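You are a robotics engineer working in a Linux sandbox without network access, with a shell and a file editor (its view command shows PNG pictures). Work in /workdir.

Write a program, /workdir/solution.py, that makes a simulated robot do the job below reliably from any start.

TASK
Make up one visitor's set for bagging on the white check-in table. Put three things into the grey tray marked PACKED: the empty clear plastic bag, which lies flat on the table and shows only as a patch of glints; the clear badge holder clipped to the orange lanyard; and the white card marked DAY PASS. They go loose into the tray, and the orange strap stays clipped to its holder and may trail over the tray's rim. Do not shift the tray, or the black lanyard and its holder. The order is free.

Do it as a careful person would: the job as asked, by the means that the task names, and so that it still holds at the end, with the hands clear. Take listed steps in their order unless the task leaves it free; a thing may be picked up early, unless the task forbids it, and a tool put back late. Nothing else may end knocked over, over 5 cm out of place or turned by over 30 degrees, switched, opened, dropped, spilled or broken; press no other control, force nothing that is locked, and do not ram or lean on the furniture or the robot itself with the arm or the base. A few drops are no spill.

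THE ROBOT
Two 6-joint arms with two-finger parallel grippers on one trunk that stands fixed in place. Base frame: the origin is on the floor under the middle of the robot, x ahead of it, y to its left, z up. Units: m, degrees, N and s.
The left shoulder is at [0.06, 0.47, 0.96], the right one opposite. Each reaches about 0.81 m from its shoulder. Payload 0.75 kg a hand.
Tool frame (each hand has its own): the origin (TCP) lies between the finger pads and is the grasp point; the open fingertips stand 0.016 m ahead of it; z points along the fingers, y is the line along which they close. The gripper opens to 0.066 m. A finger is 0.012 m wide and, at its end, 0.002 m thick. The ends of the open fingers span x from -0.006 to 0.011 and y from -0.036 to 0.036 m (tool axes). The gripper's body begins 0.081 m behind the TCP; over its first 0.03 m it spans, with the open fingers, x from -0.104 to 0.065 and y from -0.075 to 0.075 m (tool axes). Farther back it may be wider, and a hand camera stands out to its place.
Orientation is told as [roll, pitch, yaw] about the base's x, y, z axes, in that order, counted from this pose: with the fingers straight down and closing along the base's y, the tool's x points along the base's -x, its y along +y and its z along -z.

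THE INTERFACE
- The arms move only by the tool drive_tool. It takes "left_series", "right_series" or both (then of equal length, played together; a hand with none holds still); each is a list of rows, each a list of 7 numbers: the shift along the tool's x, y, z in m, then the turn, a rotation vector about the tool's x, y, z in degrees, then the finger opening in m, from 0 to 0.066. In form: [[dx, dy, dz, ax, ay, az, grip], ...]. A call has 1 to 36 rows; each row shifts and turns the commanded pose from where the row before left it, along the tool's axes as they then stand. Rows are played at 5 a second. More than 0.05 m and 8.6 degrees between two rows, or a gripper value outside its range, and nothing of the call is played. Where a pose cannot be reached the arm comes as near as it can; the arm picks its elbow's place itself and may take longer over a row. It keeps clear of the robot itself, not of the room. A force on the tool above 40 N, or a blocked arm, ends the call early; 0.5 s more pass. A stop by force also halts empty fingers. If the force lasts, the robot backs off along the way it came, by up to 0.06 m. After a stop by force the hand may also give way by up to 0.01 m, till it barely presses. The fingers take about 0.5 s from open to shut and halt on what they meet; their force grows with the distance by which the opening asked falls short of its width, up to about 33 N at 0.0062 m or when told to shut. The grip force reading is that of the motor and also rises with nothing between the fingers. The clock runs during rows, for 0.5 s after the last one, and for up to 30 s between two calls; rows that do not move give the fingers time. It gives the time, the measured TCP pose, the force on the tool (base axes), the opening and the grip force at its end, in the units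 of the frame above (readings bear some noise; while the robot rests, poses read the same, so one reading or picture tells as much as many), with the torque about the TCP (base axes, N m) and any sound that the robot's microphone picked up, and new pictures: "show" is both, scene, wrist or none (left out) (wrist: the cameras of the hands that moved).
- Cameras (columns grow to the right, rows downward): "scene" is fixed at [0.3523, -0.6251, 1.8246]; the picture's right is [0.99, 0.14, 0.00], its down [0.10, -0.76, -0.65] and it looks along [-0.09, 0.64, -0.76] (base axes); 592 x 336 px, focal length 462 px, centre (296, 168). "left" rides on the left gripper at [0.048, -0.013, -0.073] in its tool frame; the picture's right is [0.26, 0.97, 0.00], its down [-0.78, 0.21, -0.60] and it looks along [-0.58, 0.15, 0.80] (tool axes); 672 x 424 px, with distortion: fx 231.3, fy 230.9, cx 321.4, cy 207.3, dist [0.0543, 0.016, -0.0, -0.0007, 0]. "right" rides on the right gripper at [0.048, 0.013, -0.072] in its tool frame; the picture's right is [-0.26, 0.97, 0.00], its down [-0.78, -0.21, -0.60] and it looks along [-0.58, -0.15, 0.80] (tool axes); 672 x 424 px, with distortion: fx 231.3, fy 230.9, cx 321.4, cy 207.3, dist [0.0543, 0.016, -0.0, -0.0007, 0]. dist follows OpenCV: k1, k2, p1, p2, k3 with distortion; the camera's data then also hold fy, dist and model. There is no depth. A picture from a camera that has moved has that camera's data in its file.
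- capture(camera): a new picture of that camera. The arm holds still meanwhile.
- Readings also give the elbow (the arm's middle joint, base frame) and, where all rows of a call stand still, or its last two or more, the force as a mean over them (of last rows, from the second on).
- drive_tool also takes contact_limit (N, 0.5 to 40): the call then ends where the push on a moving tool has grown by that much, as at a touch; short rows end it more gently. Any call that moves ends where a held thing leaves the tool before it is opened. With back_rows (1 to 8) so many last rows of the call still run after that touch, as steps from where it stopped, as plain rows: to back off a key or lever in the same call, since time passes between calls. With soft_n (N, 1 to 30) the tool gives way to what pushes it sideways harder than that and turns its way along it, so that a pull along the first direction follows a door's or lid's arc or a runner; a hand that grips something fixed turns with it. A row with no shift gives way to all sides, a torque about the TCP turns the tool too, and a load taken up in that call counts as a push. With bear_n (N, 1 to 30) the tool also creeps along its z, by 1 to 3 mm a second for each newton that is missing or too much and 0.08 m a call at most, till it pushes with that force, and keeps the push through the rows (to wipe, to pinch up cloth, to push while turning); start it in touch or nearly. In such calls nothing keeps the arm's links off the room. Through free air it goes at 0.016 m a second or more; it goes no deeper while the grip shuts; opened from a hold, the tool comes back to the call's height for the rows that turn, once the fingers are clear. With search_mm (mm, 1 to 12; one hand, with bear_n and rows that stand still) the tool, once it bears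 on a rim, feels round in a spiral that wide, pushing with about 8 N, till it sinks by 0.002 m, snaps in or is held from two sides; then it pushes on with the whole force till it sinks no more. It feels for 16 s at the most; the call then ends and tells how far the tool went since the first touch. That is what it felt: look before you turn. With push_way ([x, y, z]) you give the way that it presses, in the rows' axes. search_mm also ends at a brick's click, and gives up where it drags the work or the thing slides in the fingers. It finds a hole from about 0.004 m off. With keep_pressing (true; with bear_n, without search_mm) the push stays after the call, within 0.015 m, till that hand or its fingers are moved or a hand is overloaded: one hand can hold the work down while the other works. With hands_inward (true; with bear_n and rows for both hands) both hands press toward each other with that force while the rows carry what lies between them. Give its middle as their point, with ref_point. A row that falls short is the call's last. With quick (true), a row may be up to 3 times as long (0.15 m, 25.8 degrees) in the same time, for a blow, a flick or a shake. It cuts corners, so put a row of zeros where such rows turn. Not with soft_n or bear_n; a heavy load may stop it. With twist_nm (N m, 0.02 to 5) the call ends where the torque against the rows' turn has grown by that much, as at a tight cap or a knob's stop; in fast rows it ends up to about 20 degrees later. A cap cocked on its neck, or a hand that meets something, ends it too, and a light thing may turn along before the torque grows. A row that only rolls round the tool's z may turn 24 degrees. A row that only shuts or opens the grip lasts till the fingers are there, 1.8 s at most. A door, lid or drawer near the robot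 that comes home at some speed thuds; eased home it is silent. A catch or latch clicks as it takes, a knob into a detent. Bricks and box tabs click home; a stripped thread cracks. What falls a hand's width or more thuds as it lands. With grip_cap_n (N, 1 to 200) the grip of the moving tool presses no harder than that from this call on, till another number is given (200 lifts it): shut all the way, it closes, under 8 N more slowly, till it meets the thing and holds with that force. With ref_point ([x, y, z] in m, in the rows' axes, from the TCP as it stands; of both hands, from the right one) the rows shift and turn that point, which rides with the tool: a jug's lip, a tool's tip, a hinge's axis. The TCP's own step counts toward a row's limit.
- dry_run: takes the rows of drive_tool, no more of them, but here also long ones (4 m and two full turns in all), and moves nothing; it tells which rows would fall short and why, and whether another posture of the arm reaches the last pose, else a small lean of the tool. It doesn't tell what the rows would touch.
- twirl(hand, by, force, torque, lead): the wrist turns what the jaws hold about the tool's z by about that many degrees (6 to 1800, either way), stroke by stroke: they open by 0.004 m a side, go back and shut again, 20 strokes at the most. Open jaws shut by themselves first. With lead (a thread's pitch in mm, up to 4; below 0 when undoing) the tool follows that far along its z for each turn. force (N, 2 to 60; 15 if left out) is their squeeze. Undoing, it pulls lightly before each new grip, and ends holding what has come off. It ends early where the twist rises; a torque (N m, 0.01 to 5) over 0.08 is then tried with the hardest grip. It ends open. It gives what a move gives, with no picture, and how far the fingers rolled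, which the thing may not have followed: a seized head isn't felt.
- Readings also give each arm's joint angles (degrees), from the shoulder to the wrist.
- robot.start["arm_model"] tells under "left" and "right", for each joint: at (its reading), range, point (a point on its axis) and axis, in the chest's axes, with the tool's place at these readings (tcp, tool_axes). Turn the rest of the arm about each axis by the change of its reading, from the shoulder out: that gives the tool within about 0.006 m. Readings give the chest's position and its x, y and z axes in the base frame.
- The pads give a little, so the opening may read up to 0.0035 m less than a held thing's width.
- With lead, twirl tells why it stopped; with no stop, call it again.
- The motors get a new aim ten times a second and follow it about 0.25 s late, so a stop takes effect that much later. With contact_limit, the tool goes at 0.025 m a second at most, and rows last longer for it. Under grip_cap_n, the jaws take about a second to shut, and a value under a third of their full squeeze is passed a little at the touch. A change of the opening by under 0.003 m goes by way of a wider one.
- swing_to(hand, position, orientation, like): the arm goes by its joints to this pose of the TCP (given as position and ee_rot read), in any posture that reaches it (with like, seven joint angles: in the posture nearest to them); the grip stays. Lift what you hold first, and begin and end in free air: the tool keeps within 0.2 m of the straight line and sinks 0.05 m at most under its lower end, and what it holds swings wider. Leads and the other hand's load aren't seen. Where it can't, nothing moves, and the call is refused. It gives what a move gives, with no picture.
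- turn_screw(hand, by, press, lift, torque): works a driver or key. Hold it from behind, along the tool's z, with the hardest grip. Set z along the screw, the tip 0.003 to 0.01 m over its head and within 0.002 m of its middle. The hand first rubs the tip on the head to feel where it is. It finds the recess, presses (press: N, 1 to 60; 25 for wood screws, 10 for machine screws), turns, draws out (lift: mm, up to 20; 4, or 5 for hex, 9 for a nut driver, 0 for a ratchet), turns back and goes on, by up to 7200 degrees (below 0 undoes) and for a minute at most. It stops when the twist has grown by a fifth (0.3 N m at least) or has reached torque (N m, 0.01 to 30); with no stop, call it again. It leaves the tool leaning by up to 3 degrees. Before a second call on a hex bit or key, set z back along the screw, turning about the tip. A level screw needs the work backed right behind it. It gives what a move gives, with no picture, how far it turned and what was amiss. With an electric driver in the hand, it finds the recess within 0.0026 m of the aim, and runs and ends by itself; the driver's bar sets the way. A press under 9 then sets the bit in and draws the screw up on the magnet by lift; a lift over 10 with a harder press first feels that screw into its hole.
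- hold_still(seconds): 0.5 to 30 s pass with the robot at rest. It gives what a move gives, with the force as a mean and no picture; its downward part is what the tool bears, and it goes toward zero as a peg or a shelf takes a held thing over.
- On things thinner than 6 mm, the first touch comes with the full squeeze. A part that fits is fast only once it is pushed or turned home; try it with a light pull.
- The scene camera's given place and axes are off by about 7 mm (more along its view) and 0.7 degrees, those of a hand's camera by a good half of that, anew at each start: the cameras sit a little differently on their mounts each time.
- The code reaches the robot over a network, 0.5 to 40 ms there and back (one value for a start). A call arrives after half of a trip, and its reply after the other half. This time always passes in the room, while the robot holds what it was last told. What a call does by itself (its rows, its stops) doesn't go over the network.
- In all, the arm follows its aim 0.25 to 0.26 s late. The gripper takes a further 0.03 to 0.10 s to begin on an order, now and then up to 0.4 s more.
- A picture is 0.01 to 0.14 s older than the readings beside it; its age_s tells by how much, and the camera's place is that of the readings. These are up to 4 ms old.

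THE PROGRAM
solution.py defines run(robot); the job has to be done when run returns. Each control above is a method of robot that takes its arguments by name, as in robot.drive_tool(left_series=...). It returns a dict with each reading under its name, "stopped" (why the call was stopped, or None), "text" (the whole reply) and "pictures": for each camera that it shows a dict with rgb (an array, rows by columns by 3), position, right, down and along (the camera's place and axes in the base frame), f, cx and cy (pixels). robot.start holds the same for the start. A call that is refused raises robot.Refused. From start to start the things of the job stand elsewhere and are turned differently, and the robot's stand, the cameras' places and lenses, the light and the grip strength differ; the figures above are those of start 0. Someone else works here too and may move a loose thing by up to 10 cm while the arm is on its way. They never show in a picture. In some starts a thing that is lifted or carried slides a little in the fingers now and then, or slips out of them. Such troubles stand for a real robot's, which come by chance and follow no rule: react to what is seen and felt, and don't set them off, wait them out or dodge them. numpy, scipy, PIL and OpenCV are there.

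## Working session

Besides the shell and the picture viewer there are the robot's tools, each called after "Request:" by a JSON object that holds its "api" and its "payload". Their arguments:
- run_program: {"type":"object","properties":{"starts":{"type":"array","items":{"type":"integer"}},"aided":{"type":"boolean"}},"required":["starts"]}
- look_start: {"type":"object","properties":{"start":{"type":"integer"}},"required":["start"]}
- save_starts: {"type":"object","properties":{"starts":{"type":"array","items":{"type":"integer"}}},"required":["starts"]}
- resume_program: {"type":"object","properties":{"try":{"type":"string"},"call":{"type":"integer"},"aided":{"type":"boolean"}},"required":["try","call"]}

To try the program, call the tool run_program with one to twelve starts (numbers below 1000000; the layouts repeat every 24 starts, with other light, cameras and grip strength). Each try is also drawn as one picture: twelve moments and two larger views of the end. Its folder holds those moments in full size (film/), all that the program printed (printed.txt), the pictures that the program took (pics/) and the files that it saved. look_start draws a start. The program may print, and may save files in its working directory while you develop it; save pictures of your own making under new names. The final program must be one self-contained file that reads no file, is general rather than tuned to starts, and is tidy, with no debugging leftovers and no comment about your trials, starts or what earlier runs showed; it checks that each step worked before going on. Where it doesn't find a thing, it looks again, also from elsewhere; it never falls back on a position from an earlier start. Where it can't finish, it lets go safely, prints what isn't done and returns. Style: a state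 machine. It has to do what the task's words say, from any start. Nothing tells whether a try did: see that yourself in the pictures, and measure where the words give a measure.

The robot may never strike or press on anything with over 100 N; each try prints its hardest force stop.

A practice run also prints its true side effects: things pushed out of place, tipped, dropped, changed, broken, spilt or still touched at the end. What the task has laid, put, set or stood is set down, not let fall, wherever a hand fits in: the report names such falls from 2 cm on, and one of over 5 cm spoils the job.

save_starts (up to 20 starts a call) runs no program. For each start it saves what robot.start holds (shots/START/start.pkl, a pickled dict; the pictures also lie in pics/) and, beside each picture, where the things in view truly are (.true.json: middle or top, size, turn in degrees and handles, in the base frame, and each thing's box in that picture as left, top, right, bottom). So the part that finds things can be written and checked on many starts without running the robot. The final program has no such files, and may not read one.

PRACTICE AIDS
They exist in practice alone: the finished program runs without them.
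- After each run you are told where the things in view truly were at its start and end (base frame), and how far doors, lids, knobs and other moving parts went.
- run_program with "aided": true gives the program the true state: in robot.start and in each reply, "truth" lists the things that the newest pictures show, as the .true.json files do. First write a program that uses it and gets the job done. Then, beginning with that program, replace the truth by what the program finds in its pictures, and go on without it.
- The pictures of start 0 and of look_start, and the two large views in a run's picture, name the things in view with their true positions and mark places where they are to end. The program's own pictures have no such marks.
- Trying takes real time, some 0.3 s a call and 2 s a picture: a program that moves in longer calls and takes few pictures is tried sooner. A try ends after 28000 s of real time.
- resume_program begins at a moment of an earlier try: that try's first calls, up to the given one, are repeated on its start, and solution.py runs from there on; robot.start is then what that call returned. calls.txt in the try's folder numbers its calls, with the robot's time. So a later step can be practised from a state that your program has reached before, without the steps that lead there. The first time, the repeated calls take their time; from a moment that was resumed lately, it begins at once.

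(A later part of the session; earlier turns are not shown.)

Request:
{"api": "run_program", "payload": {"starts": [132,133,134,135,136,137,138,139,140,141,142,143], "aided": true}}

```text
start 132: the program ran to its end; ended at 161 s after 88 calls; force stops 0; side effects: none; picture: runs/024_start132/film.png
truly, at the start (base frame, m): plastic bag middle [0.618, 0.213, 0.941], its own corners [[0.678, 0.147, 0.943], [0.702, 0.244, 0.941], [0.559, 0.279, 0.94], [0.535, 0.182, 0.941]], 100% lying open; packed tray middle [0.46, 0.04, 0.965], turned -90.0 degrees; orange lanyard's badge holder middle [0.332, -0.18, 0.942], turned 180.0 degrees; day pass middle [0.393, 0.314, 0.94], turned -38.0 degrees; swivel ring middle [0.405, -0.17, 0.942], turned to 0.0 degrees (shut 0.0, open 360.0); tape crimp middle [0.423, -0.163, 0.942], turned to -0.6 degrees (shut -170.0, open 170.0); orange lanyard middle [0.438, -0.161, 0.947], its own corners [[0.441, -0.166, 0.941], [0.441, -0.166, 0.943], [0.434, -0.148, 0.943], [0.434, -0.148, 0.941]], 75% lying open; short black lanyard middle [0.641, -0.324, 0.947], its own corners [[0.653, -0.23, 0.944], [0.671, -0.238, 0.946], [0.653, -0.23, 0.946], [0.671, -0.238, 0.944]], 80% lying open
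truly, at the end (base frame, m): plastic bag middle [0.442, 0.039, 0.959], its own corners [[0.518, 0.006, 0.953], [0.485, 0.098, 0.948], [0.368, 0.055, 0.964], [0.386, 0.0, 0.971]], 68% lying open; packed tray middle [0.46, 0.04, 0.965], turned -90.0 degrees; orange lanyard's badge holder middle [0.472, 0.049, 0.947], turned -165.0 degrees; day pass middle [0.482, 0.001, 0.943], turned -21.0 degrees; short black lanyard middle [0.641, -0.324, 0.947], its own corners [[0.653, -0.23, 0.944], [0.671, -0.238, 0.946], [0.653, -0.23, 0.946], [0.671, -0.238, 0.944]], 80% lying open
truly, parts that move: swivel ring turns from 0 (shut) to 360 (open) degrees: 0 at the start, -178.8 to 0 on the way, -178.8 at the end; tape crimp turns from -170 (shut) to 170 (open) degrees: -0.6 at the start, -0.6 to 3.2 on the way, 3.2 at the end; tape crimp turns from -170 (shut) to 170 (open) degrees: -0.6 at the start, -0.6 to -0.6 on the way, -0.6 at the end; tape crimp turns from -170 (shut) to 170 (open) degrees: -0.3 at the start, -0.3 to -0.3 on the way, -0.3 at the end; snap hook turns from -75 (shut) to 143 (open) degrees: 137.5 at the start, 137.5 to 137.5 on the way, 137.5 at the end; tape crimp turns from -170 (shut) to 170 (open) degrees: -0.4 at the start, -0.4 to -0.4 on the way, -0.4 at the end; tape crimp turns from -170 (shut) to 170 (open) degrees: -39.8 at the start, -39.8 to -39.8 on the way, -39.8 at the end; tape crimp turns from -170 (shut) to 170 (open) degrees: 14.3 at the start, 14.3 to 14.3 on the way, 14.3 at the end
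The day pass is in the tray.
The orange lanyard's badge holder is in the tray.
The plastic bag is in the tray.

start 133: the program ran to its end; ended at 160 s after 88 calls; force stops 0; side effects: none; picture: runs/024_start133/film.png
truly, at the start (base frame, m): plastic bag middle [0.618, 0.213, 0.941], its own corners [[0.678, 0.147, 0.943], [0.702, 0.244, 0.941], [0.559, 0.279, 0.94], [0.535, 0.182, 0.941]], 100% lying open; packed tray middle [0.425, 0.007, 0.965], turned -75.0 degrees; orange lanyard's badge holder middle [0.332, -0.18, 0.942], turned 180.0 degrees; day pass middle [0.391, 0.283, 0.94], turned -140.0 degrees; swivel ring middle [0.405, -0.17, 0.942], turned to 0.0 degrees (shut 0.0, open 360.0); tape crimp middle [0.423, -0.163, 0.942], turned to -0.6 degrees (shut -170.0, open 170.0); orange lanyard middle [0.438, -0.161, 0.947], its own corners [[0.441, -0.166, 0.941], [0.441, -0.166, 0.943], [0.434, -0.148, 0.943], [0.434, -0.148, 0.941]], 75% lying open; short black lanyard middle [0.641, -0.324, 0.947], its own corners [[0.653, -0.23, 0.944], [0.671, -0.238, 0.946], [0.653, -0.23, 0.946], [0.671, -0.238, 0.944]], 80% lying open
truly, at the end (base frame, m): plastic bag middle [0.408, -0.015, 0.955], its own corners [[0.492, -0.002, 0.968], [0.421, 0.067, 0.959], [0.333, -0.02, 0.98], [0.382, -0.097, 0.952]], 93% lying open; packed tray middle [0.425, 0.007, 0.965], turned -75.0 degrees; orange lanyard's badge holder middle [0.431, 0.006, 0.945], turned -162.0 degrees; day pass middle [0.458, 0.005, 0.943], turned -134.0 degrees; short black lanyard middle [0.641, -0.324, 0.947], its own corners [[0.653, -0.23, 0.944], [0.671, -0.238, 0.946], [0.653, -0.23, 0.946], [0.671, -0.238, 0.944]], 80% lying open
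truly, parts that move: swivel ring turns from 0 (shut) to 360 (open) degrees: 0 at the start, -97.6 to 0 on the way, -97.6 at the end; tape crimp turns from -170 (shut) to 170 (open) degrees: -0.6 at the start, -0.6 to 130.3 on the way, 130.3 at the end; tape crimp turns from -170 (shut) to 170 (open) degrees: -0.6 at the start, -0.6 to -0.6 on the way, -0.6 at the end; tape crimp turns from -170 (shut) to 170 (open) degrees: -0.3 at the start, -0.3 to -0.3 on the way, -0.3 at the end; snap hook turns from -75 (shut) to 143 (open) degrees: 137.5 at the start, 137.5 to 137.5 on the way, 137.5 at the end; tape crimp turns from -170 (shut) to 170 (open) degrees: -0.3 at the start, -0.3 to -0.3 on the way, -0.3 at the end; tape crimp turns from -170 (shut) to 170 (open) degrees: -38.5 at the start, -38.5 to -38.5 on the way, -38.5 at the end; tape crimp turns from -170 (shut) to 170 (open) degrees: 14.1 at the start, 14.1 to 14.1 on the way, 14.1 at the end
The day pass is in the tray.
The orange lanyard's badge holder is in the tray.
The plastic bag is in the tray.

start 134: the program ran to its end; ended at 159 s after 86 calls; force stops 0; side effects: none; picture: runs/024_start134/film.png
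truly, at the start (base frame, m): plastic bag middle [0.568, 0.163, 0.941], its own corners [[0.628, 0.097, 0.943], [0.652, 0.194, 0.941], [0.509, 0.229, 0.94], [0.485, 0.132, 0.941]], 100% lying open; packed tray middle [0.395, -0.015, 0.965], turned 89.0 degrees; orange lanyard's badge holder middle [0.282, -0.23, 0.942], turned 180.0 degrees; day pass middle [0.348, 0.355, 0.94], turned -74.0 degrees; swivel ring middle [0.355, -0.22, 0.942], turned to 0.0 degrees (shut 0.0, open 360.0); tape crimp middle [0.373, -0.213, 0.942], turned to -0.6 degrees (shut -170.0, open 170.0); orange lanyard middle [0.388, -0.211, 0.947], its own corners [[0.391, -0.216, 0.941], [0.391, -0.216, 0.943], [0.384, -0.198, 0.943], [0.384, -0.198, 0.941]], 75% lying open; short black lanyard middle [0.591, -0.374, 0.947], its own corners [[0.603, -0.28, 0.944], [0.621, -0.288, 0.946], [0.603, -0.28, 0.946], [0.621, -0.288, 0.944]], 80% lying open; tape crimp middle [0.618, -0.269, 0.945], turned to -0.3 degrees (shut -170.0, open 170.0)
truly, at the end (base frame, m): plastic bag middle [0.368, 0.011, 0.96], its own corners [[0.427, -0.042, 0.975], [0.425, 0.048, 0.943], [0.327, 0.063, 0.981], [0.301, -0.008, 0.965]], 63% lying open; packed tray middle [0.395, -0.015, 0.965], turned 89.0 degrees; orange lanyard's badge holder middle [0.407, -0.018, 0.953], turned -178.0 degrees; day pass middle [0.413, -0.028, 0.943], turned -90.0 degrees; short black lanyard middle [0.591, -0.374, 0.947], its own corners [[0.603, -0.28, 0.944], [0.621, -0.288, 0.946], [0.603, -0.28, 0.946], [0.621, -0.288, 0.944]], 80% lying open; tape crimp middle [0.618, -0.269, 0.945], turned to -0.3 degrees (shut -170.0, open 170.0)
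truly, parts that move: swivel ring turns from 0 (shut) to 360 (open) degrees: 0 at the start, 0 to 13.7 on the way, 10.1 at the end; tape crimp turns from -170 (shut) to 170 (open) degrees: -0.6 at the start, -0.6 to -0.6 on the way, -0.6 at the end; tape crimp turns from -170 (shut) to 170 (open) degrees: -0.3 at the start, -0.3 to -0.3 on the way, -0.3 at the end; tape crimp turns from -170 (shut) to 170 (open) degrees: -0.3 at the start, -0.3 to -0.3 on the way, -0.3 at the end; snap hook turns from -75 (shut) to 143 (open) degrees: 137.5 at the start, 137.5 to 137.5 on the way, 137.5 at the end; tape crimp turns from -170 (shut) to 170 (open) degrees: -0.3 at the start, -0.3 to -0.3 on the way, -0.3 at the end; tape crimp turns from -170 (shut) to 170 (open) degrees: -42.8 at the start, -42.8 to -42.8 on the way, -42.8 at the end; tape crimp turns from -170 (shut) to 170 (open) degrees: 4.3 at the start, 4.3 to 4.3 on the way, 4.3 at the end
The day pass is in the tray.
The orange lanyard's badge holder is in the tray.
The plastic bag is in the tray.

start 135: the program ran to its end; ended at 172 s after 97 calls; force stops 0; side effects: none; picture: runs/024_start135/film.png
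truly, at the start (base frame, m): plastic bag middle [0.568, 0.163, 0.941], its own corners [[0.628, 0.097, 0.943], [0.652, 0.194, 0.941], [0.509, 0.229, 0.94], [0.485, 0.132, 0.941]], 100% lying open; packed tray middle [0.41, -0.01, 0.965], turned -90.0 degrees; orange lanyard's badge holder middle [0.282, -0.23, 0.942], turned 180.0 degrees; day pass middle [0.314, 0.301, 0.94], turned -116.0 degrees; swivel ring middle [0.355, -0.22, 0.942], turned to 0.0 degrees (shut 0.0, open 360.0); tape crimp middle [0.373, -0.213, 0.942], turned to -0.6 degrees (shut -170.0, open 170.0); orange lanyard middle [0.388, -0.211, 0.947], its own corners [[0.391, -0.216, 0.941], [0.391, -0.216, 0.943], [0.384, -0.198, 0.943], [0.384, -0.198, 0.941]], 75% lying open; short black lanyard middle [0.591, -0.374, 0.947], its own corners [[0.603, -0.28, 0.944], [0.621, -0.288, 0.946], [0.603, -0.28, 0.946], [0.621, -0.288, 0.944]], 80% lying open; tape crimp middle [0.618, -0.269, 0.945], turned to -0.3 degrees (shut -170.0, open 170.0)
truly, at the end (base frame, m): plastic bag middle [0.387, -0.014, 0.956], its own corners [[0.464, -0.039, 0.96], [0.42, 0.048, 0.949], [0.324, 0.013, 0.964], [0.334, -0.063, 0.956]], 67% lying open; packed tray middle [0.41, -0.01, 0.965], turned -90.0 degrees; orange lanyard's badge holder middle [0.421, -0.012, 0.945], turned -179.0 degrees; day pass middle [0.439, -0.015, 0.943], turned -122.0 degrees; short black lanyard middle [0.591, -0.374, 0.947], its own corners [[0.603, -0.28, 0.944], [0.621, -0.288, 0.946], [0.603, -0.28, 0.946], [0.621, -0.288, 0.944]], 80% lying open; orange lanyard middle [0.439, -0.122, 0.958], its own corners [[0.476, -0.033, 0.963], [0.477, -0.034, 0.964], [0.483, -0.037, 0.945], [0.482, -0.036, 0.945]], 57% lying open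; tape crimp middle [0.618, -0.269, 0.945], turned to -0.3 degrees (shut -170.0, open 170.0)
truly, parts that move: swivel ring turns from 0 (shut) to 360 (open) degrees: 0 at the start, -97.8 to 0 on the way, -97.7 at the end; tape crimp turns from -170 (shut) to 170 (open) degrees: -0.6 at the start, -0.6 to -0.6 on the way, -0.6 at the end; tape crimp turns from -170 (shut) to 170 (open) degrees: -0.3 at the start, -0.3 to -0.3 on the way, -0.3 at the end; tape crimp turns from -170 (shut) to 170 (open) degrees: -0.3 at the start, -0.3 to -0.3 on the way, -0.3 at the end; snap hook turns from -75 (shut) to 143 (open) degrees: 137.5 at the start, 137.5 to 137.5 on the way, 137.5 at the end; tape crimp turns from -170 (shut) to 170 (open) degrees: -0.3 at the start, -0.3 to -0.3 on the way, -0.3 at the end; tape crimp turns from -170 (shut) to 170 (open) degrees: -43.4 at the start, -43.4 to -43.4 on the way, -43.4 at the end; tape crimp turns from -170 (shut) to 170 (open) degrees: 11.1 at the start, 11.1 to 11.1 on the way, 11.1 at the end
The day pass is in the tray.
The orange lanyard's badge holder is in the tray.
The plastic bag is in the tray.

start 136: the program ran to its end; ended at 167 s after 90 calls; force stops 0; side effects: none; picture: runs/024_start136/film.png
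truly, at the start (base frame, m): plastic bag middle [0.618, 0.213, 0.941], its own corners [[0.678, 0.147, 0.943], [0.702, 0.244, 0.941], [0.559, 0.279, 0.94], [0.535, 0.182, 0.941]], 100% lying open; packed tray middle [0.502, 0.032, 0.965], turned -88.0 degrees; orange lanyard's badge holder middle [0.332, -0.18, 0.942], turned 180.0 degrees; day pass middle [0.444, 0.357, 0.94], turned -177.0 degrees; swivel ring middle [0.405, -0.17, 0.942], turned to 0.0 degrees (shut 0.0, open 360.0); tape crimp middle [0.423, -0.163, 0.942], turned to -0.6 degrees (shut -170.0, open 170.0); orange lanyard middle [0.438, -0.161, 0.947], its own corners [[0.441, -0.166, 0.941], [0.441, -0.166, 0.943], [0.434, -0.148, 0.943], [0.434, -0.148, 0.941]], 75% lying open; short black lanyard middle [0.641, -0.324, 0.947], its own corners [[0.653, -0.23, 0.944], [0.671, -0.238, 0.946], [0.653, -0.23, 0.946], [0.671, -0.238, 0.944]], 80% lying open
truly, at the end (base frame, m): plastic bag middle [0.481, 0.032, 0.96], its own corners [[0.541, -0.014, 0.971], [0.537, 0.076, 0.959], [0.442, 0.082, 0.972], [0.417, -0.001, 0.965]], 63% lying open; packed tray middle [0.502, 0.032, 0.965], turned -88.0 degrees; orange lanyard's badge holder middle [0.508, 0.043, 0.947], turned -158.0 degrees; day pass middle [0.521, 0.024, 0.943], turned 179.0 degrees; short black lanyard middle [0.641, -0.324, 0.947], its own corners [[0.653, -0.23, 0.944], [0.671, -0.238, 0.946], [0.653, -0.23, 0.946], [0.671, -0.238, 0.944]], 80% lying open
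truly, parts that move: swivel ring turns from 0 (shut) to 360 (open) degrees: 0 at the start, -178.7 to 0 on the way, -178.7 at the end; tape crimp turns from -170 (shut) to 170 (open) degrees: -0.6 at the start, -0.6 to 3.1 on the way, 3.1 at the end; tape crimp turns from -170 (shut) to 170 (open) degrees: -0.6 at the start, -0.6 to -0.2 on the way, -0.2 at the end; snap hook turns from -75 (shut) to 143 (open) degrees: 137.5 at the start, 137.5 to 137.5 on the way, 137.5 at the end; tape crimp turns from -170 (shut) to 170 (open) degrees: -0.3 at the start, -0.3 to -0.3 on the way, -0.3 at the end; tape crimp turns from -170 (shut) to 170 (open) degrees: -36 at the start, -36 to -36 on the way, -36 at the end; tape crimp turns from -170 (shut) to 170 (open) degrees: 14.4 at the start, 14.4 to 14.4 on the way, 14.4 at the end; tape crimp turns from -170 (shut) to 170 (open) degrees: 47.2 at the start, 47.2 to 47.2 on the way, 47.2 at the end
The day pass is in the tray.
The orange lanyard's badge holder is in the tray.
The plastic bag is in the tray.

start 137: the program ran to its end; ended at 172 s after 98 calls; force stops 0; side effects: none; picture: runs/024_start137/film.png
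truly, at the start (base frame, m): plastic bag middle [0.618, 0.213, 0.941], its own corners [[0.678, 0.147, 0.943], [0.702, 0.244, 0.941], [0.559, 0.279, 0.94], [0.535, 0.182, 0.941]], 100% lying open; packed tray middle [0.46, 0.04, 0.965], turned -90.0 degrees; orange lanyard's badge holder middle [0.332, -0.18, 0.942], turned 180.0 degrees; day pass middle [0.432, 0.347, 0.94], turned 6.0 degrees; swivel ring middle [0.405, -0.17, 0.942], turned to 0.0 degrees (shut 0.0, open 360.0); tape crimp middle [0.423, -0.163, 0.942], turned to -0.6 degrees (shut -170.0, open 170.0); orange lanyard middle [0.438, -0.161, 0.947], its own corners [[0.441, -0.166, 0.941], [0.441, -0.166, 0.943], [0.434, -0.148, 0.943], [0.434, -0.148, 0.941]], 75% lying open; short black lanyard middle [0.641, -0.324, 0.947], its own corners [[0.653, -0.23, 0.944], [0.671, -0.238, 0.946], [0.653, -0.23, 0.946], [0.671, -0.238, 0.944]], 80% lying open
truly, at the end (base frame, m): plastic bag middle [0.434, 0.038, 0.958], its own corners [[0.492, -0.009, 0.967], [0.491, 0.083, 0.955], [0.362, 0.071, 0.956], [0.392, -0.011, 0.963]], 64% lying open; packed tray middle [0.46, 0.04, 0.965], turned -90.0 degrees; orange lanyard's badge holder middle [0.467, 0.049, 0.945], turned -153.0 degrees; day pass middle [0.493, 0.046, 0.943], turned -8.0 degrees; short black lanyard middle [0.641, -0.324, 0.947], its own corners [[0.653, -0.23, 0.944], [0.671, -0.238, 0.946], [0.653, -0.23, 0.946], [0.671, -0.238, 0.944]], 80% lying open
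truly, parts that move: swivel ring turns from 0 (shut) to 360 (open) degrees: 0 at the start, -110.8 to 0 on the way, -110.8 at the end; tape crimp turns from -170 (shut) to 170 (open) degrees: -0.6 at the start, -0.6 to 150 on the way, 150 at the end; tape crimp turns from -170 (shut) to 170 (open) degrees: -0.6 at the start, -0.6 to -0.6 on the way, -0.6 at the end; tape crimp turns from -170 (shut) to 170 (open) degrees: -0.3 at the start, -0.3 to -0.3 on the way, -0.3 at the end; snap hook turns from -75 (shut) to 143 (open) degrees: 137.5 at the start, 137.5 to 137.5 on the way, 137.5 at the end; tape crimp turns from -170 (shut) to 170 (open) degrees: -0.2 at the start, -0.2 to -0.2 on the way, -0.2 at the end; tape crimp turns from -170 (shut) to 170 (open) degrees: -47.2 at the start, -47.2 to -47.2 on the way, -47.2 at the end; tape crimp turns from -170 (shut) to 170 (open) degrees: 12.9 at the start, 12.9 to 12.9 on the way, 12.9 at the end
The day pass is in the tray.
The orange lanyard's badge holder is in the tray.
The plastic bag is in the tray.

start 138: the program ran to its end; ended at 161 s after 85 calls; force stops 0; side effects: none; picture: runs/024_start138/film.png
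truly, at the start (base frame, m): plastic bag middle [0.568, 0.163, 0.941], its own corners [[0.628, 0.097, 0.943], [0.652, 0.194, 0.941], [0.509, 0.229, 0.94], [0.485, 0.132, 0.941]], 100% lying open; packed tray middle [0.379, -0.027, 0.965], turned -88.0 degrees; orange lanyard's badge holder middle [0.282, -0.23, 0.942], turned 180.0 degrees; day pass middle [0.358, 0.319, 0.94], turned 60.0 degrees; swivel ring middle [0.355, -0.22, 0.942], turned to 0.0 degrees (shut 0.0, open 360.0); tape crimp middle [0.373, -0.213, 0.942], turned to -0.6 degrees (shut -170.0, open 170.0); orange lanyard middle [0.388, -0.211, 0.947], its own corners [[0.391, -0.216, 0.941], [0.391, -0.216, 0.943], [0.384, -0.198, 0.943], [0.384, -0.198, 0.941]], 75% lying open; short black lanyard middle [0.591, -0.374, 0.947], its own corners [[0.603, -0.28, 0.944], [0.621, -0.288, 0.946], [0.603, -0.28, 0.946], [0.621, -0.288, 0.944]], 80% lying open; tape crimp middle [0.618, -0.269, 0.945], turned to -0.3 degrees (shut -170.0, open 170.0)
truly, at the end (base frame, m): plastic bag middle [0.357, -0.021, 0.958], its own corners [[0.427, -0.068, 0.961], [0.408, 0.027, 0.948], [0.31, 0.026, 0.981], [0.288, -0.039, 0.97]], 68% lying open; packed tray middle [0.379, -0.027, 0.965], turned -88.0 degrees; orange lanyard's badge holder middle [0.392, -0.012, 0.947], turned -169.0 degrees; day pass middle [0.407, -0.042, 0.943], turned 64.0 degrees; short black lanyard middle [0.591, -0.374, 0.947], its own corners [[0.603, -0.28, 0.944], [0.621, -0.288, 0.946], [0.603, -0.28, 0.946], [0.621, -0.288, 0.944]], 80% lying open; orange lanyard middle [0.434, -0.141, 0.962], its own corners [[0.456, -0.066, 0.945], [0.456, -0.066, 0.946], [0.474, -0.057, 0.946], [0.474, -0.057, 0.945]], 50% lying open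; tape crimp middle [0.618, -0.269, 0.945], turned to -0.3 degrees (shut -170.0, open 170.0)
truly, parts that move: swivel ring turns from 0 (shut) to 360 (open) degrees: 0 at the start, 0 to 0.4 on the way, 0.4 at the end; tape crimp turns from -170 (shut) to 170 (open) degrees: -0.6 at the start, -0.6 to -0.4 on the way, -0.4 at the end; tape crimp turns from -170 (shut) to 170 (open) degrees: -0.3 at the start, -0.3 to -0.3 on the way, -0.3 at the end; snap hook turns from -75 (shut) to 143 (open) degrees: 137.5 at the start, 137.5 to 137.5 on the way, 137.5 at the end; tape crimp turns from -170 (shut) to 170 (open) degrees: -0.3 at the start, -0.3 to -0.3 on the way, -0.3 at the end; tape crimp turns from -170 (shut) to 170 (open) degrees: -36.6 at the start, -36.6 to -36.6 on the way, -36.6 at the end; tape crimp turns from -170 (shut) to 170 (open) degrees: -15.3 at the start, -15.3 to -15.3 on the way, -15.3 at the end; tape crimp turns from -170 (shut) to 170 (open) degrees: -80.8 at the start, -80.8 to -80.8 on the way, -80.8 at the end
The day pass is in the tray.
The orange lanyard's badge holder is in the tray.
The plastic bag is in the tray.

start 139: the program ran to its end; ended at 162 s after 90 calls; force stops 0; side effects: none; picture: runs/024_start139/film.png
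truly, at the start (base frame, m): plastic bag middle [0.618, 0.213, 0.941], its own corners [[0.678, 0.147, 0.943], [0.702, 0.244, 0.941], [0.559, 0.279, 0.94], [0.535, 0.182, 0.941]], 100% lying open; packed tray middle [0.527, 0.026, 0.965], turned -92.0 degrees; orange lanyard's badge holder middle [0.332, -0.18, 0.942], turned 180.0 degrees; day pass middle [0.441, 0.281, 0.94], turned 17.0 degrees; swivel ring middle [0.405, -0.17, 0.942], turned to 0.0 degrees (shut 0.0, open 360.0); tape crimp middle [0.423, -0.163, 0.942], turned to -0.6 degrees (shut -170.0, open 170.0); orange lanyard middle [0.438, -0.161, 0.947], its own corners [[0.441, -0.166, 0.941], [0.441, -0.166, 0.943], [0.434, -0.148, 0.943], [0.434, -0.148, 0.941]], 75% lying open; short black lanyard middle [0.641, -0.324, 0.947], its own corners [[0.653, -0.23, 0.944], [0.671, -0.238, 0.946], [0.653, -0.23, 0.946], [0.671, -0.238, 0.944]], 80% lying open
truly, at the end (base frame, m): plastic bag middle [0.501, 0.027, 0.96], its own corners [[0.567, -0.012, 0.972], [0.544, 0.081, 0.965], [0.433, 0.06, 0.951], [0.454, -0.016, 0.983]], 66% lying open; packed tray middle [0.527, 0.026, 0.965], turned -92.0 degrees; orange lanyard's badge holder middle [0.529, 0.037, 0.947], turned -161.0 degrees; day pass middle [0.553, 0.023, 0.943], turned 6.0 degrees; short black lanyard middle [0.641, -0.324, 0.947], its own corners [[0.653, -0.23, 0.944], [0.671, -0.238, 0.946], [0.653, -0.23, 0.946], [0.671, -0.238, 0.944]], 80% lying open
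truly, parts that move: swivel ring turns from 0 (shut) to 360 (open) degrees: 0 at the start, -178.4 to 0 on the way, -178.4 at the end; tape crimp turns from -170 (shut) to 170 (open) degrees: -0.6 at the start, -0.6 to 3 on the way, 3 at the end; tape crimp turns from -170 (shut) to 170 (open) degrees: -0.6 at the start, -0.6 to -0.6 on the way, -0.6 at the end; swivel ring turns from 0 (shut) to 360 (open) degrees: 0 at the start, 0 to 0 on the way, 0 at the end; snap hook turns from -75 (shut) to 143 (open) degrees: 137.5 at the start, 137.5 to 137.5 on the way, 137.5 at the end; swivel ring turns from 0 (shut) to 360 (open) degrees: 0 at the start, 0 to 0 on the way, 0 at the end; tape crimp turns from -170 (shut) to 170 (open) degrees: -0.3 at the start, -0.3 to -0.3 on the way, -0.3 at the end; tape crimp turns from -170 (shut) to 170 (open) degrees: -33.6 at the start, -33.6 to -33.6 on the way, -33.6 at the end
The day pass is in the tray.
The orange lanyard's badge holder is in the tray.
The plastic bag is in the tray.

start 140: the program ran to its end; ended at 163 s after 89 calls; force stops 0; side effects: none; picture: runs/024_start140/film.png
truly, at the start (base frame, m): plastic bag middle [0.568, 0.163, 0.941], its own corners [[0.628, 0.097, 0.943], [0.652, 0.194, 0.941], [0.509, 0.229, 0.94], [0.485, 0.132, 0.941]], 100% lying open; packed tray middle [0.37, -0.007, 0.965], turned -1.0 degrees; orange lanyard's badge holder middle [0.282, -0.23, 0.942], turned 180.0 degrees; day pass middle [0.386, 0.287, 0.94], turned 51.0 degrees; swivel ring middle [0.355, -0.22, 0.942], turned to 0.0 degrees (shut 0.0, open 360.0); tape crimp middle [0.373, -0.213, 0.942], turned to -0.6 degrees (shut -170.0, open 170.0); orange lanyard middle [0.388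, -0.211, 0.947], its own corners [[0.391, -0.216, 0.941], [0.391, -0.216, 0.943], [0.384, -0.198, 0.943], [0.384, -0.198, 0.941]], 75% lying open; short black lanyard middle [0.591, -0.374, 0.947], its own corners [[0.603, -0.28, 0.944], [0.621, -0.288, 0.946], [0.603, -0.28, 0.946], [0.621, -0.288, 0.944]], 80% lying open; tape crimp middle [0.618, -0.269, 0.945], turned to -0.3 degrees (shut -170.0, open 170.0); swivel ring middle [0.626, -0.252, 0.945], turned to 0.0 degrees (shut 0.0, open 360.0)
truly, at the end (base frame, m): plastic bag middle [0.363, 0.012, 0.959], its own corners [[0.334, -0.065, 0.966], [0.423, -0.026, 0.955], [0.389, 0.074, 0.98], [0.326, 0.077, 0.947]], 69% lying open; packed tray middle [0.37, -0.007, 0.965], turned -1.0 degrees; orange lanyard's badge holder middle [0.38, -0.015, 0.951], turned -177.0 degrees; day pass middle [0.389, -0.035, 0.943], turned 10.0 degrees; short black lanyard middle [0.591, -0.374, 0.947], its own corners [[0.603, -0.28, 0.944], [0.621, -0.288, 0.946], [0.603, -0.28, 0.946], [0.621, -0.288, 0.944]], 80% lying open; tape crimp middle [0.618, -0.269, 0.945], turned to -0.3 degrees (shut -170.0, open 170.0); orange lanyard middle [0.413, -0.09, 0.957], its own corners [[0.437, -0.014, 0.946], [0.437, -0.014, 0.945], [0.421, -0.002, 0.945], [0.421, -0.002, 0.946]], 58% lying open
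truly, parts that move: swivel ring turns from 0 (shut) to 360 (open) degrees: 0 at the start, 0 to 0 on the way, 0 at the end; tape crimp turns from -170 (shut) to 170 (open) degrees: -0.6 at the start, -0.6 to -0.6 on the way, -0.6 at the end; tape crimp turns from -170 (shut) to 170 (open) degrees: -0.3 at the start, -0.3 to -0.3 on the way, -0.3 at the end; swivel ring turns from 0 (shut) to 360 (open) degrees: 0 at the start, 0 to 0 on the way, 0 at the end; swivel ring turns from 0 (shut) to 360 (open) degrees: 0 at the start, 0 to 8.1 on the way, 6.4 at the end; tape crimp turns from -170 (shut) to 170 (open) degrees: -0.6 at the start, -0.6 to -0.3 on the way, -0.3 at the end; tape crimp turns from -170 (shut) to 170 (open) degrees: -0.2 at the start, -0.2 to -0.2 on the way, -0.2 at the end; tape crimp turns from -170 (shut) to 170 (open) degrees: -41.8 at the start, -41.8 to -41.8 on the way, -41.8 at the end
The day pass is in the tray.
The orange lanyard's badge holder is in the tray.
The plastic bag is in the tray.

start 141: the program ran to its end; ended at 159 s after 87 calls; force stops 0; side effects: none; picture: runs/024_start141/film.png
truly, at the start (base frame, m): plastic bag middle [0.568, 0.163, 0.941], its own corners [[0.628, 0.097, 0.943], [0.652, 0.194, 0.941], [0.509, 0.229, 0.94], [0.485, 0.132, 0.941]], 100% lying open; packed tray middle [0.446, -0.031, 0.965], turned 103.0 degrees; orange lanyard's badge holder middle [0.282, -0.23, 0.942], turned 180.0 degrees; day pass middle [0.361, 0.298, 0.94], turned -161.0 degrees; swivel ring middle [0.355, -0.22, 0.942], turned to 0.0 degrees (shut 0.0, open 360.0); tape crimp middle [0.373, -0.213, 0.942], turned to -0.6 degrees (shut -170.0, open 170.0); orange lanyard middle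 [0.388, -0.211, 0.947], its own corners [[0.391, -0.216, 0.941], [0.391, -0.216, 0.943], [0.384, -0.198, 0.943], [0.384, -0.198, 0.941]], 75% lying open; short black lanyard middle [0.591, -0.374, 0.947], its own corners [[0.603, -0.28, 0.944], [0.621, -0.288, 0.946], [0.603, -0.28, 0.946], [0.621, -0.288, 0.944]], 80% lying open; tape crimp middle [0.618, -0.269, 0.945], turned to -0.3 degrees (shut -170.0, open 170.0)
truly, at the end (base frame, m): plastic bag middle [0.42, -0.035, 0.959], its own corners [[0.5, -0.051, 0.972], [0.447, 0.03, 0.953], [0.359, -0.004, 0.965], [0.37, -0.088, 0.95]], 69% lying open; packed tray middle [0.446, -0.031, 0.965], turned 103.0 degrees; orange lanyard's badge holder middle [0.456, -0.032, 0.949], turned -168.0 degrees; day pass middle [0.471, -0.034, 0.943], turned -174.0 degrees; short black lanyard middle [0.591, -0.374, 0.947], its own corners [[0.603, -0.28, 0.944], [0.621, -0.288, 0.946], [0.603, -0.28, 0.946], [0.621, -0.288, 0.944]], 80% lying open; tape crimp middle [0.618, -0.269, 0.945], turned to -0.3 degrees (shut -170.0, open 170.0)
truly, parts that move: swivel ring turns from 0 (shut) to 360 (open) degrees: 0 at the start, 0 to 184.7 on the way, 184.7 at the end; tape crimp turns from -170 (shut) to 170 (open) degrees: -0.6 at the start, -0.6 to -0.6 on the way, -0.6 at the end; tape crimp turns from -170 (shut) to 170 (open) degrees: -0.3 at the start, -0.3 to -0.3 on the way, -0.3 at the end; snap hook turns from -75 (shut) to 143 (open) degrees: 137.5 at the start, 137.5 to 137.5 on the way, 137.5 at the end; tape crimp turns from -170 (shut) to 170 (open) degrees: -0.3 at the start, -0.3 to -0.3 on the way, -0.3 at the end; tape crimp turns from -170 (shut) to 170 (open) degrees: -0.5 at the start, -0.5 to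 -0.5 on the way, -0.5 at the end; tape crimp turns from -170 (shut) to 170 (open) degrees: -45.5 at the start, -45.5 to -45.5 on the way, -45.5 at the end; tape crimp turns from -170 (shut) to 170 (open) degrees: -6 at the start, -6 to -6 on the way, -6 at the end
The day pass is in the tray.
The orange lanyard's badge holder is in the tray.
The plastic bag is in the tray.

start 142: the program ran to its end; ended at 177 s after 99 calls; force stops 0; side effects: none; picture: runs/024_start142/film.png
truly, at the start (base frame, m): plastic bag middle [0.568, 0.213, 0.941], its own corners [[0.628, 0.147, 0.943], [0.652, 0.244, 0.941], [0.509, 0.279, 0.94], [0.485, 0.182, 0.941]], 100% lying open; packed tray middle [0.41, 0.04, 0.965], turned -90.0 degrees; orange lanyard's badge holder middle [0.282, -0.18, 0.942], turned 180.0 degrees; day pass middle [0.314, 0.225, 0.94], turned -82.0 degrees; swivel ring middle [0.355, -0.17, 0.942], turned to 0.0 degrees (shut 0.0, open 360.0); tape crimp middle [0.373, -0.163, 0.942], turned to -0.6 degrees (shut -170.0, open 170.0); orange lanyard middle [0.388, -0.161, 0.947], its own corners [[0.391, -0.166, 0.941], [0.391, -0.166, 0.943], [0.384, -0.148, 0.943], [0.384, -0.148, 0.941]], 75% lying open; short black lanyard middle [0.591, -0.324, 0.947], its own corners [[0.603, -0.23, 0.944], [0.621, -0.238, 0.946], [0.603, -0.23, 0.946], [0.621, -0.238, 0.944]], 80% lying open
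truly, at the end (base frame, m): plastic bag middle [0.374, 0.055, 0.961], its own corners [[0.444, 0.028, 0.989], [0.416, 0.111, 0.948], [0.311, 0.084, 0.961], [0.323, 0.01, 0.95]], 59% lying open; packed tray middle [0.41, 0.04, 0.965], turned -90.0 degrees; orange lanyard's badge holder middle [0.452, 0.074, 0.956], turned -157.0 degrees; day pass middle [0.435, 0.045, 0.943], turned -85.0 degrees; short black lanyard middle [0.591, -0.324, 0.947], its own corners [[0.603, -0.23, 0.944], [0.621, -0.238, 0.946], [0.603, -0.23, 0.946], [0.621, -0.238, 0.944]], 80% lying open
truly, parts that move: swivel ring turns from 0 (shut) to 360 (open) degrees: 0 at the start, 0 to 0 on the way, 0 at the end; tape crimp turns from -170 (shut) to 170 (open) degrees: -0.6 at the start, -18.8 to -0.3 on the way, -18.7 at the end; tape crimp turns from -170 (shut) to 170 (open) degrees: -0.6 at the start, -0.6 to -0.6 on the way, -0.6 at the end; tape crimp turns from -170 (shut) to 170 (open) degrees: -0.3 at the start, -0.3 to -0.3 on the way, -0.3 at the end; snap hook turns from -75 (shut) to 143 (open) degrees: 137.5 at the start, 137.5 to 137.5 on the way, 137.5 at the end; tape crimp turns from -170 (shut) to 170 (open) degrees: -0.2 at the start, -0.2 to -0.2 on the way, -0.2 at the end; tape crimp turns from -170 (shut) to 170 (open) degrees: -44.1 at the start, -44.1 to -44.1 on the way, -44.1 at the end; tape crimp turns from -170 (shut) to 170 (open) degrees: -15.6 at the start, -15.6 to -15.6 on the way, -15.6 at the end
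The day pass is in the tray.
The orange lanyard's badge holder is in the tray.
The plastic bag is in the tray.

start 143: the program ran to its end; ended at 159 s after 87 calls; force stops 0; side effects: none; picture: runs/024_start143/film.png
truly, at the start (base frame, m): plastic bag middle [0.618, 0.263, 0.941], its own corners [[0.678, 0.197, 0.943], [0.702, 0.294, 0.941], [0.559, 0.329, 0.94], [0.535, 0.232, 0.941]], 100% lying open; packed tray middle [0.42, 0.038, 0.965], turned -89.0 degrees; orange lanyard's badge holder middle [0.331, -0.131, 0.942], turned 178.0 degrees; day pass middle [0.374, 0.369, 0.94], turned -75.0 degrees; tape crimp middle [0.421, -0.115, 0.942], turned to -0.6 degrees (shut -170.0, open 170.0); swivel ring middle [0.403, -0.122, 0.942], turned to 0.0 degrees (shut 0.0, open 360.0); orange lanyard middle [0.437, -0.112, 0.947], its own corners [[0.44, -0.118, 0.941], [0.44, -0.118, 0.943], [0.432, -0.1, 0.943], [0.432, -0.1, 0.941]], 75% lying open; short black lanyard middle [0.641, -0.274, 0.947], its own corners [[0.653, -0.18, 0.944], [0.671, -0.188, 0.946], [0.653, -0.18, 0.946], [0.671, -0.188, 0.944]], 80% lying open
truly, at the end (base frame, m): plastic bag middle [0.397, 0.038, 0.96], its own corners [[0.456, -0.015, 0.96], [0.458, 0.082, 0.952], [0.326, 0.07, 0.962], [0.331, 0.012, 0.963]], 66% lying open; packed tray middle [0.42, 0.038, 0.965], turned -89.0 degrees; orange lanyard's badge holder middle [0.417, 0.046, 0.947], turned 179.0 degrees; day pass middle [0.421, 0.025, 0.943], turned -88.0 degrees
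truly, parts that move: tape crimp turns from -170 (shut) to 170 (open) degrees: -0.6 at the start, -0.6 to 5.5 on the way, 5.5 at the end; swivel ring turns from 0 (shut) to 360 (open) degrees: 0 at the start, -180.8 to 0 on the way, -180.8 at the end; swivel ring turns from 0 (shut) to 360 (open) degrees: 0 at the start, 0 to 0 on the way, 0 at the end; snap hook turns from -75 (shut) to 143 (open) degrees: 137.5 at the start, 137.5 to 137.5 on the way, 137.5 at the end; swivel ring turns from 0 (shut) to 360 (open) degrees: 0 at the start, 0 to 0 on the way, 0 at the end; tape crimp turns from -170 (shut) to 170 (open) degrees: -0.6 at the start, -0.6 to -0.6 on the way, -0.6 at the end; tape crimp turns from -170 (shut) to 170 (open) degrees: -0.3 at the start, -0.3 to -0.3 on the way, -0.3 at the end; tape crimp turns from -170 (shut) to 170 (open) degrees: -0.3 at the start, -0.3 to -0.3 on the way, -0.3 at the end
The day pass is in the tray.
The orange lanyard's badge holder is in the tray.
The plastic bag is in the tray.
```

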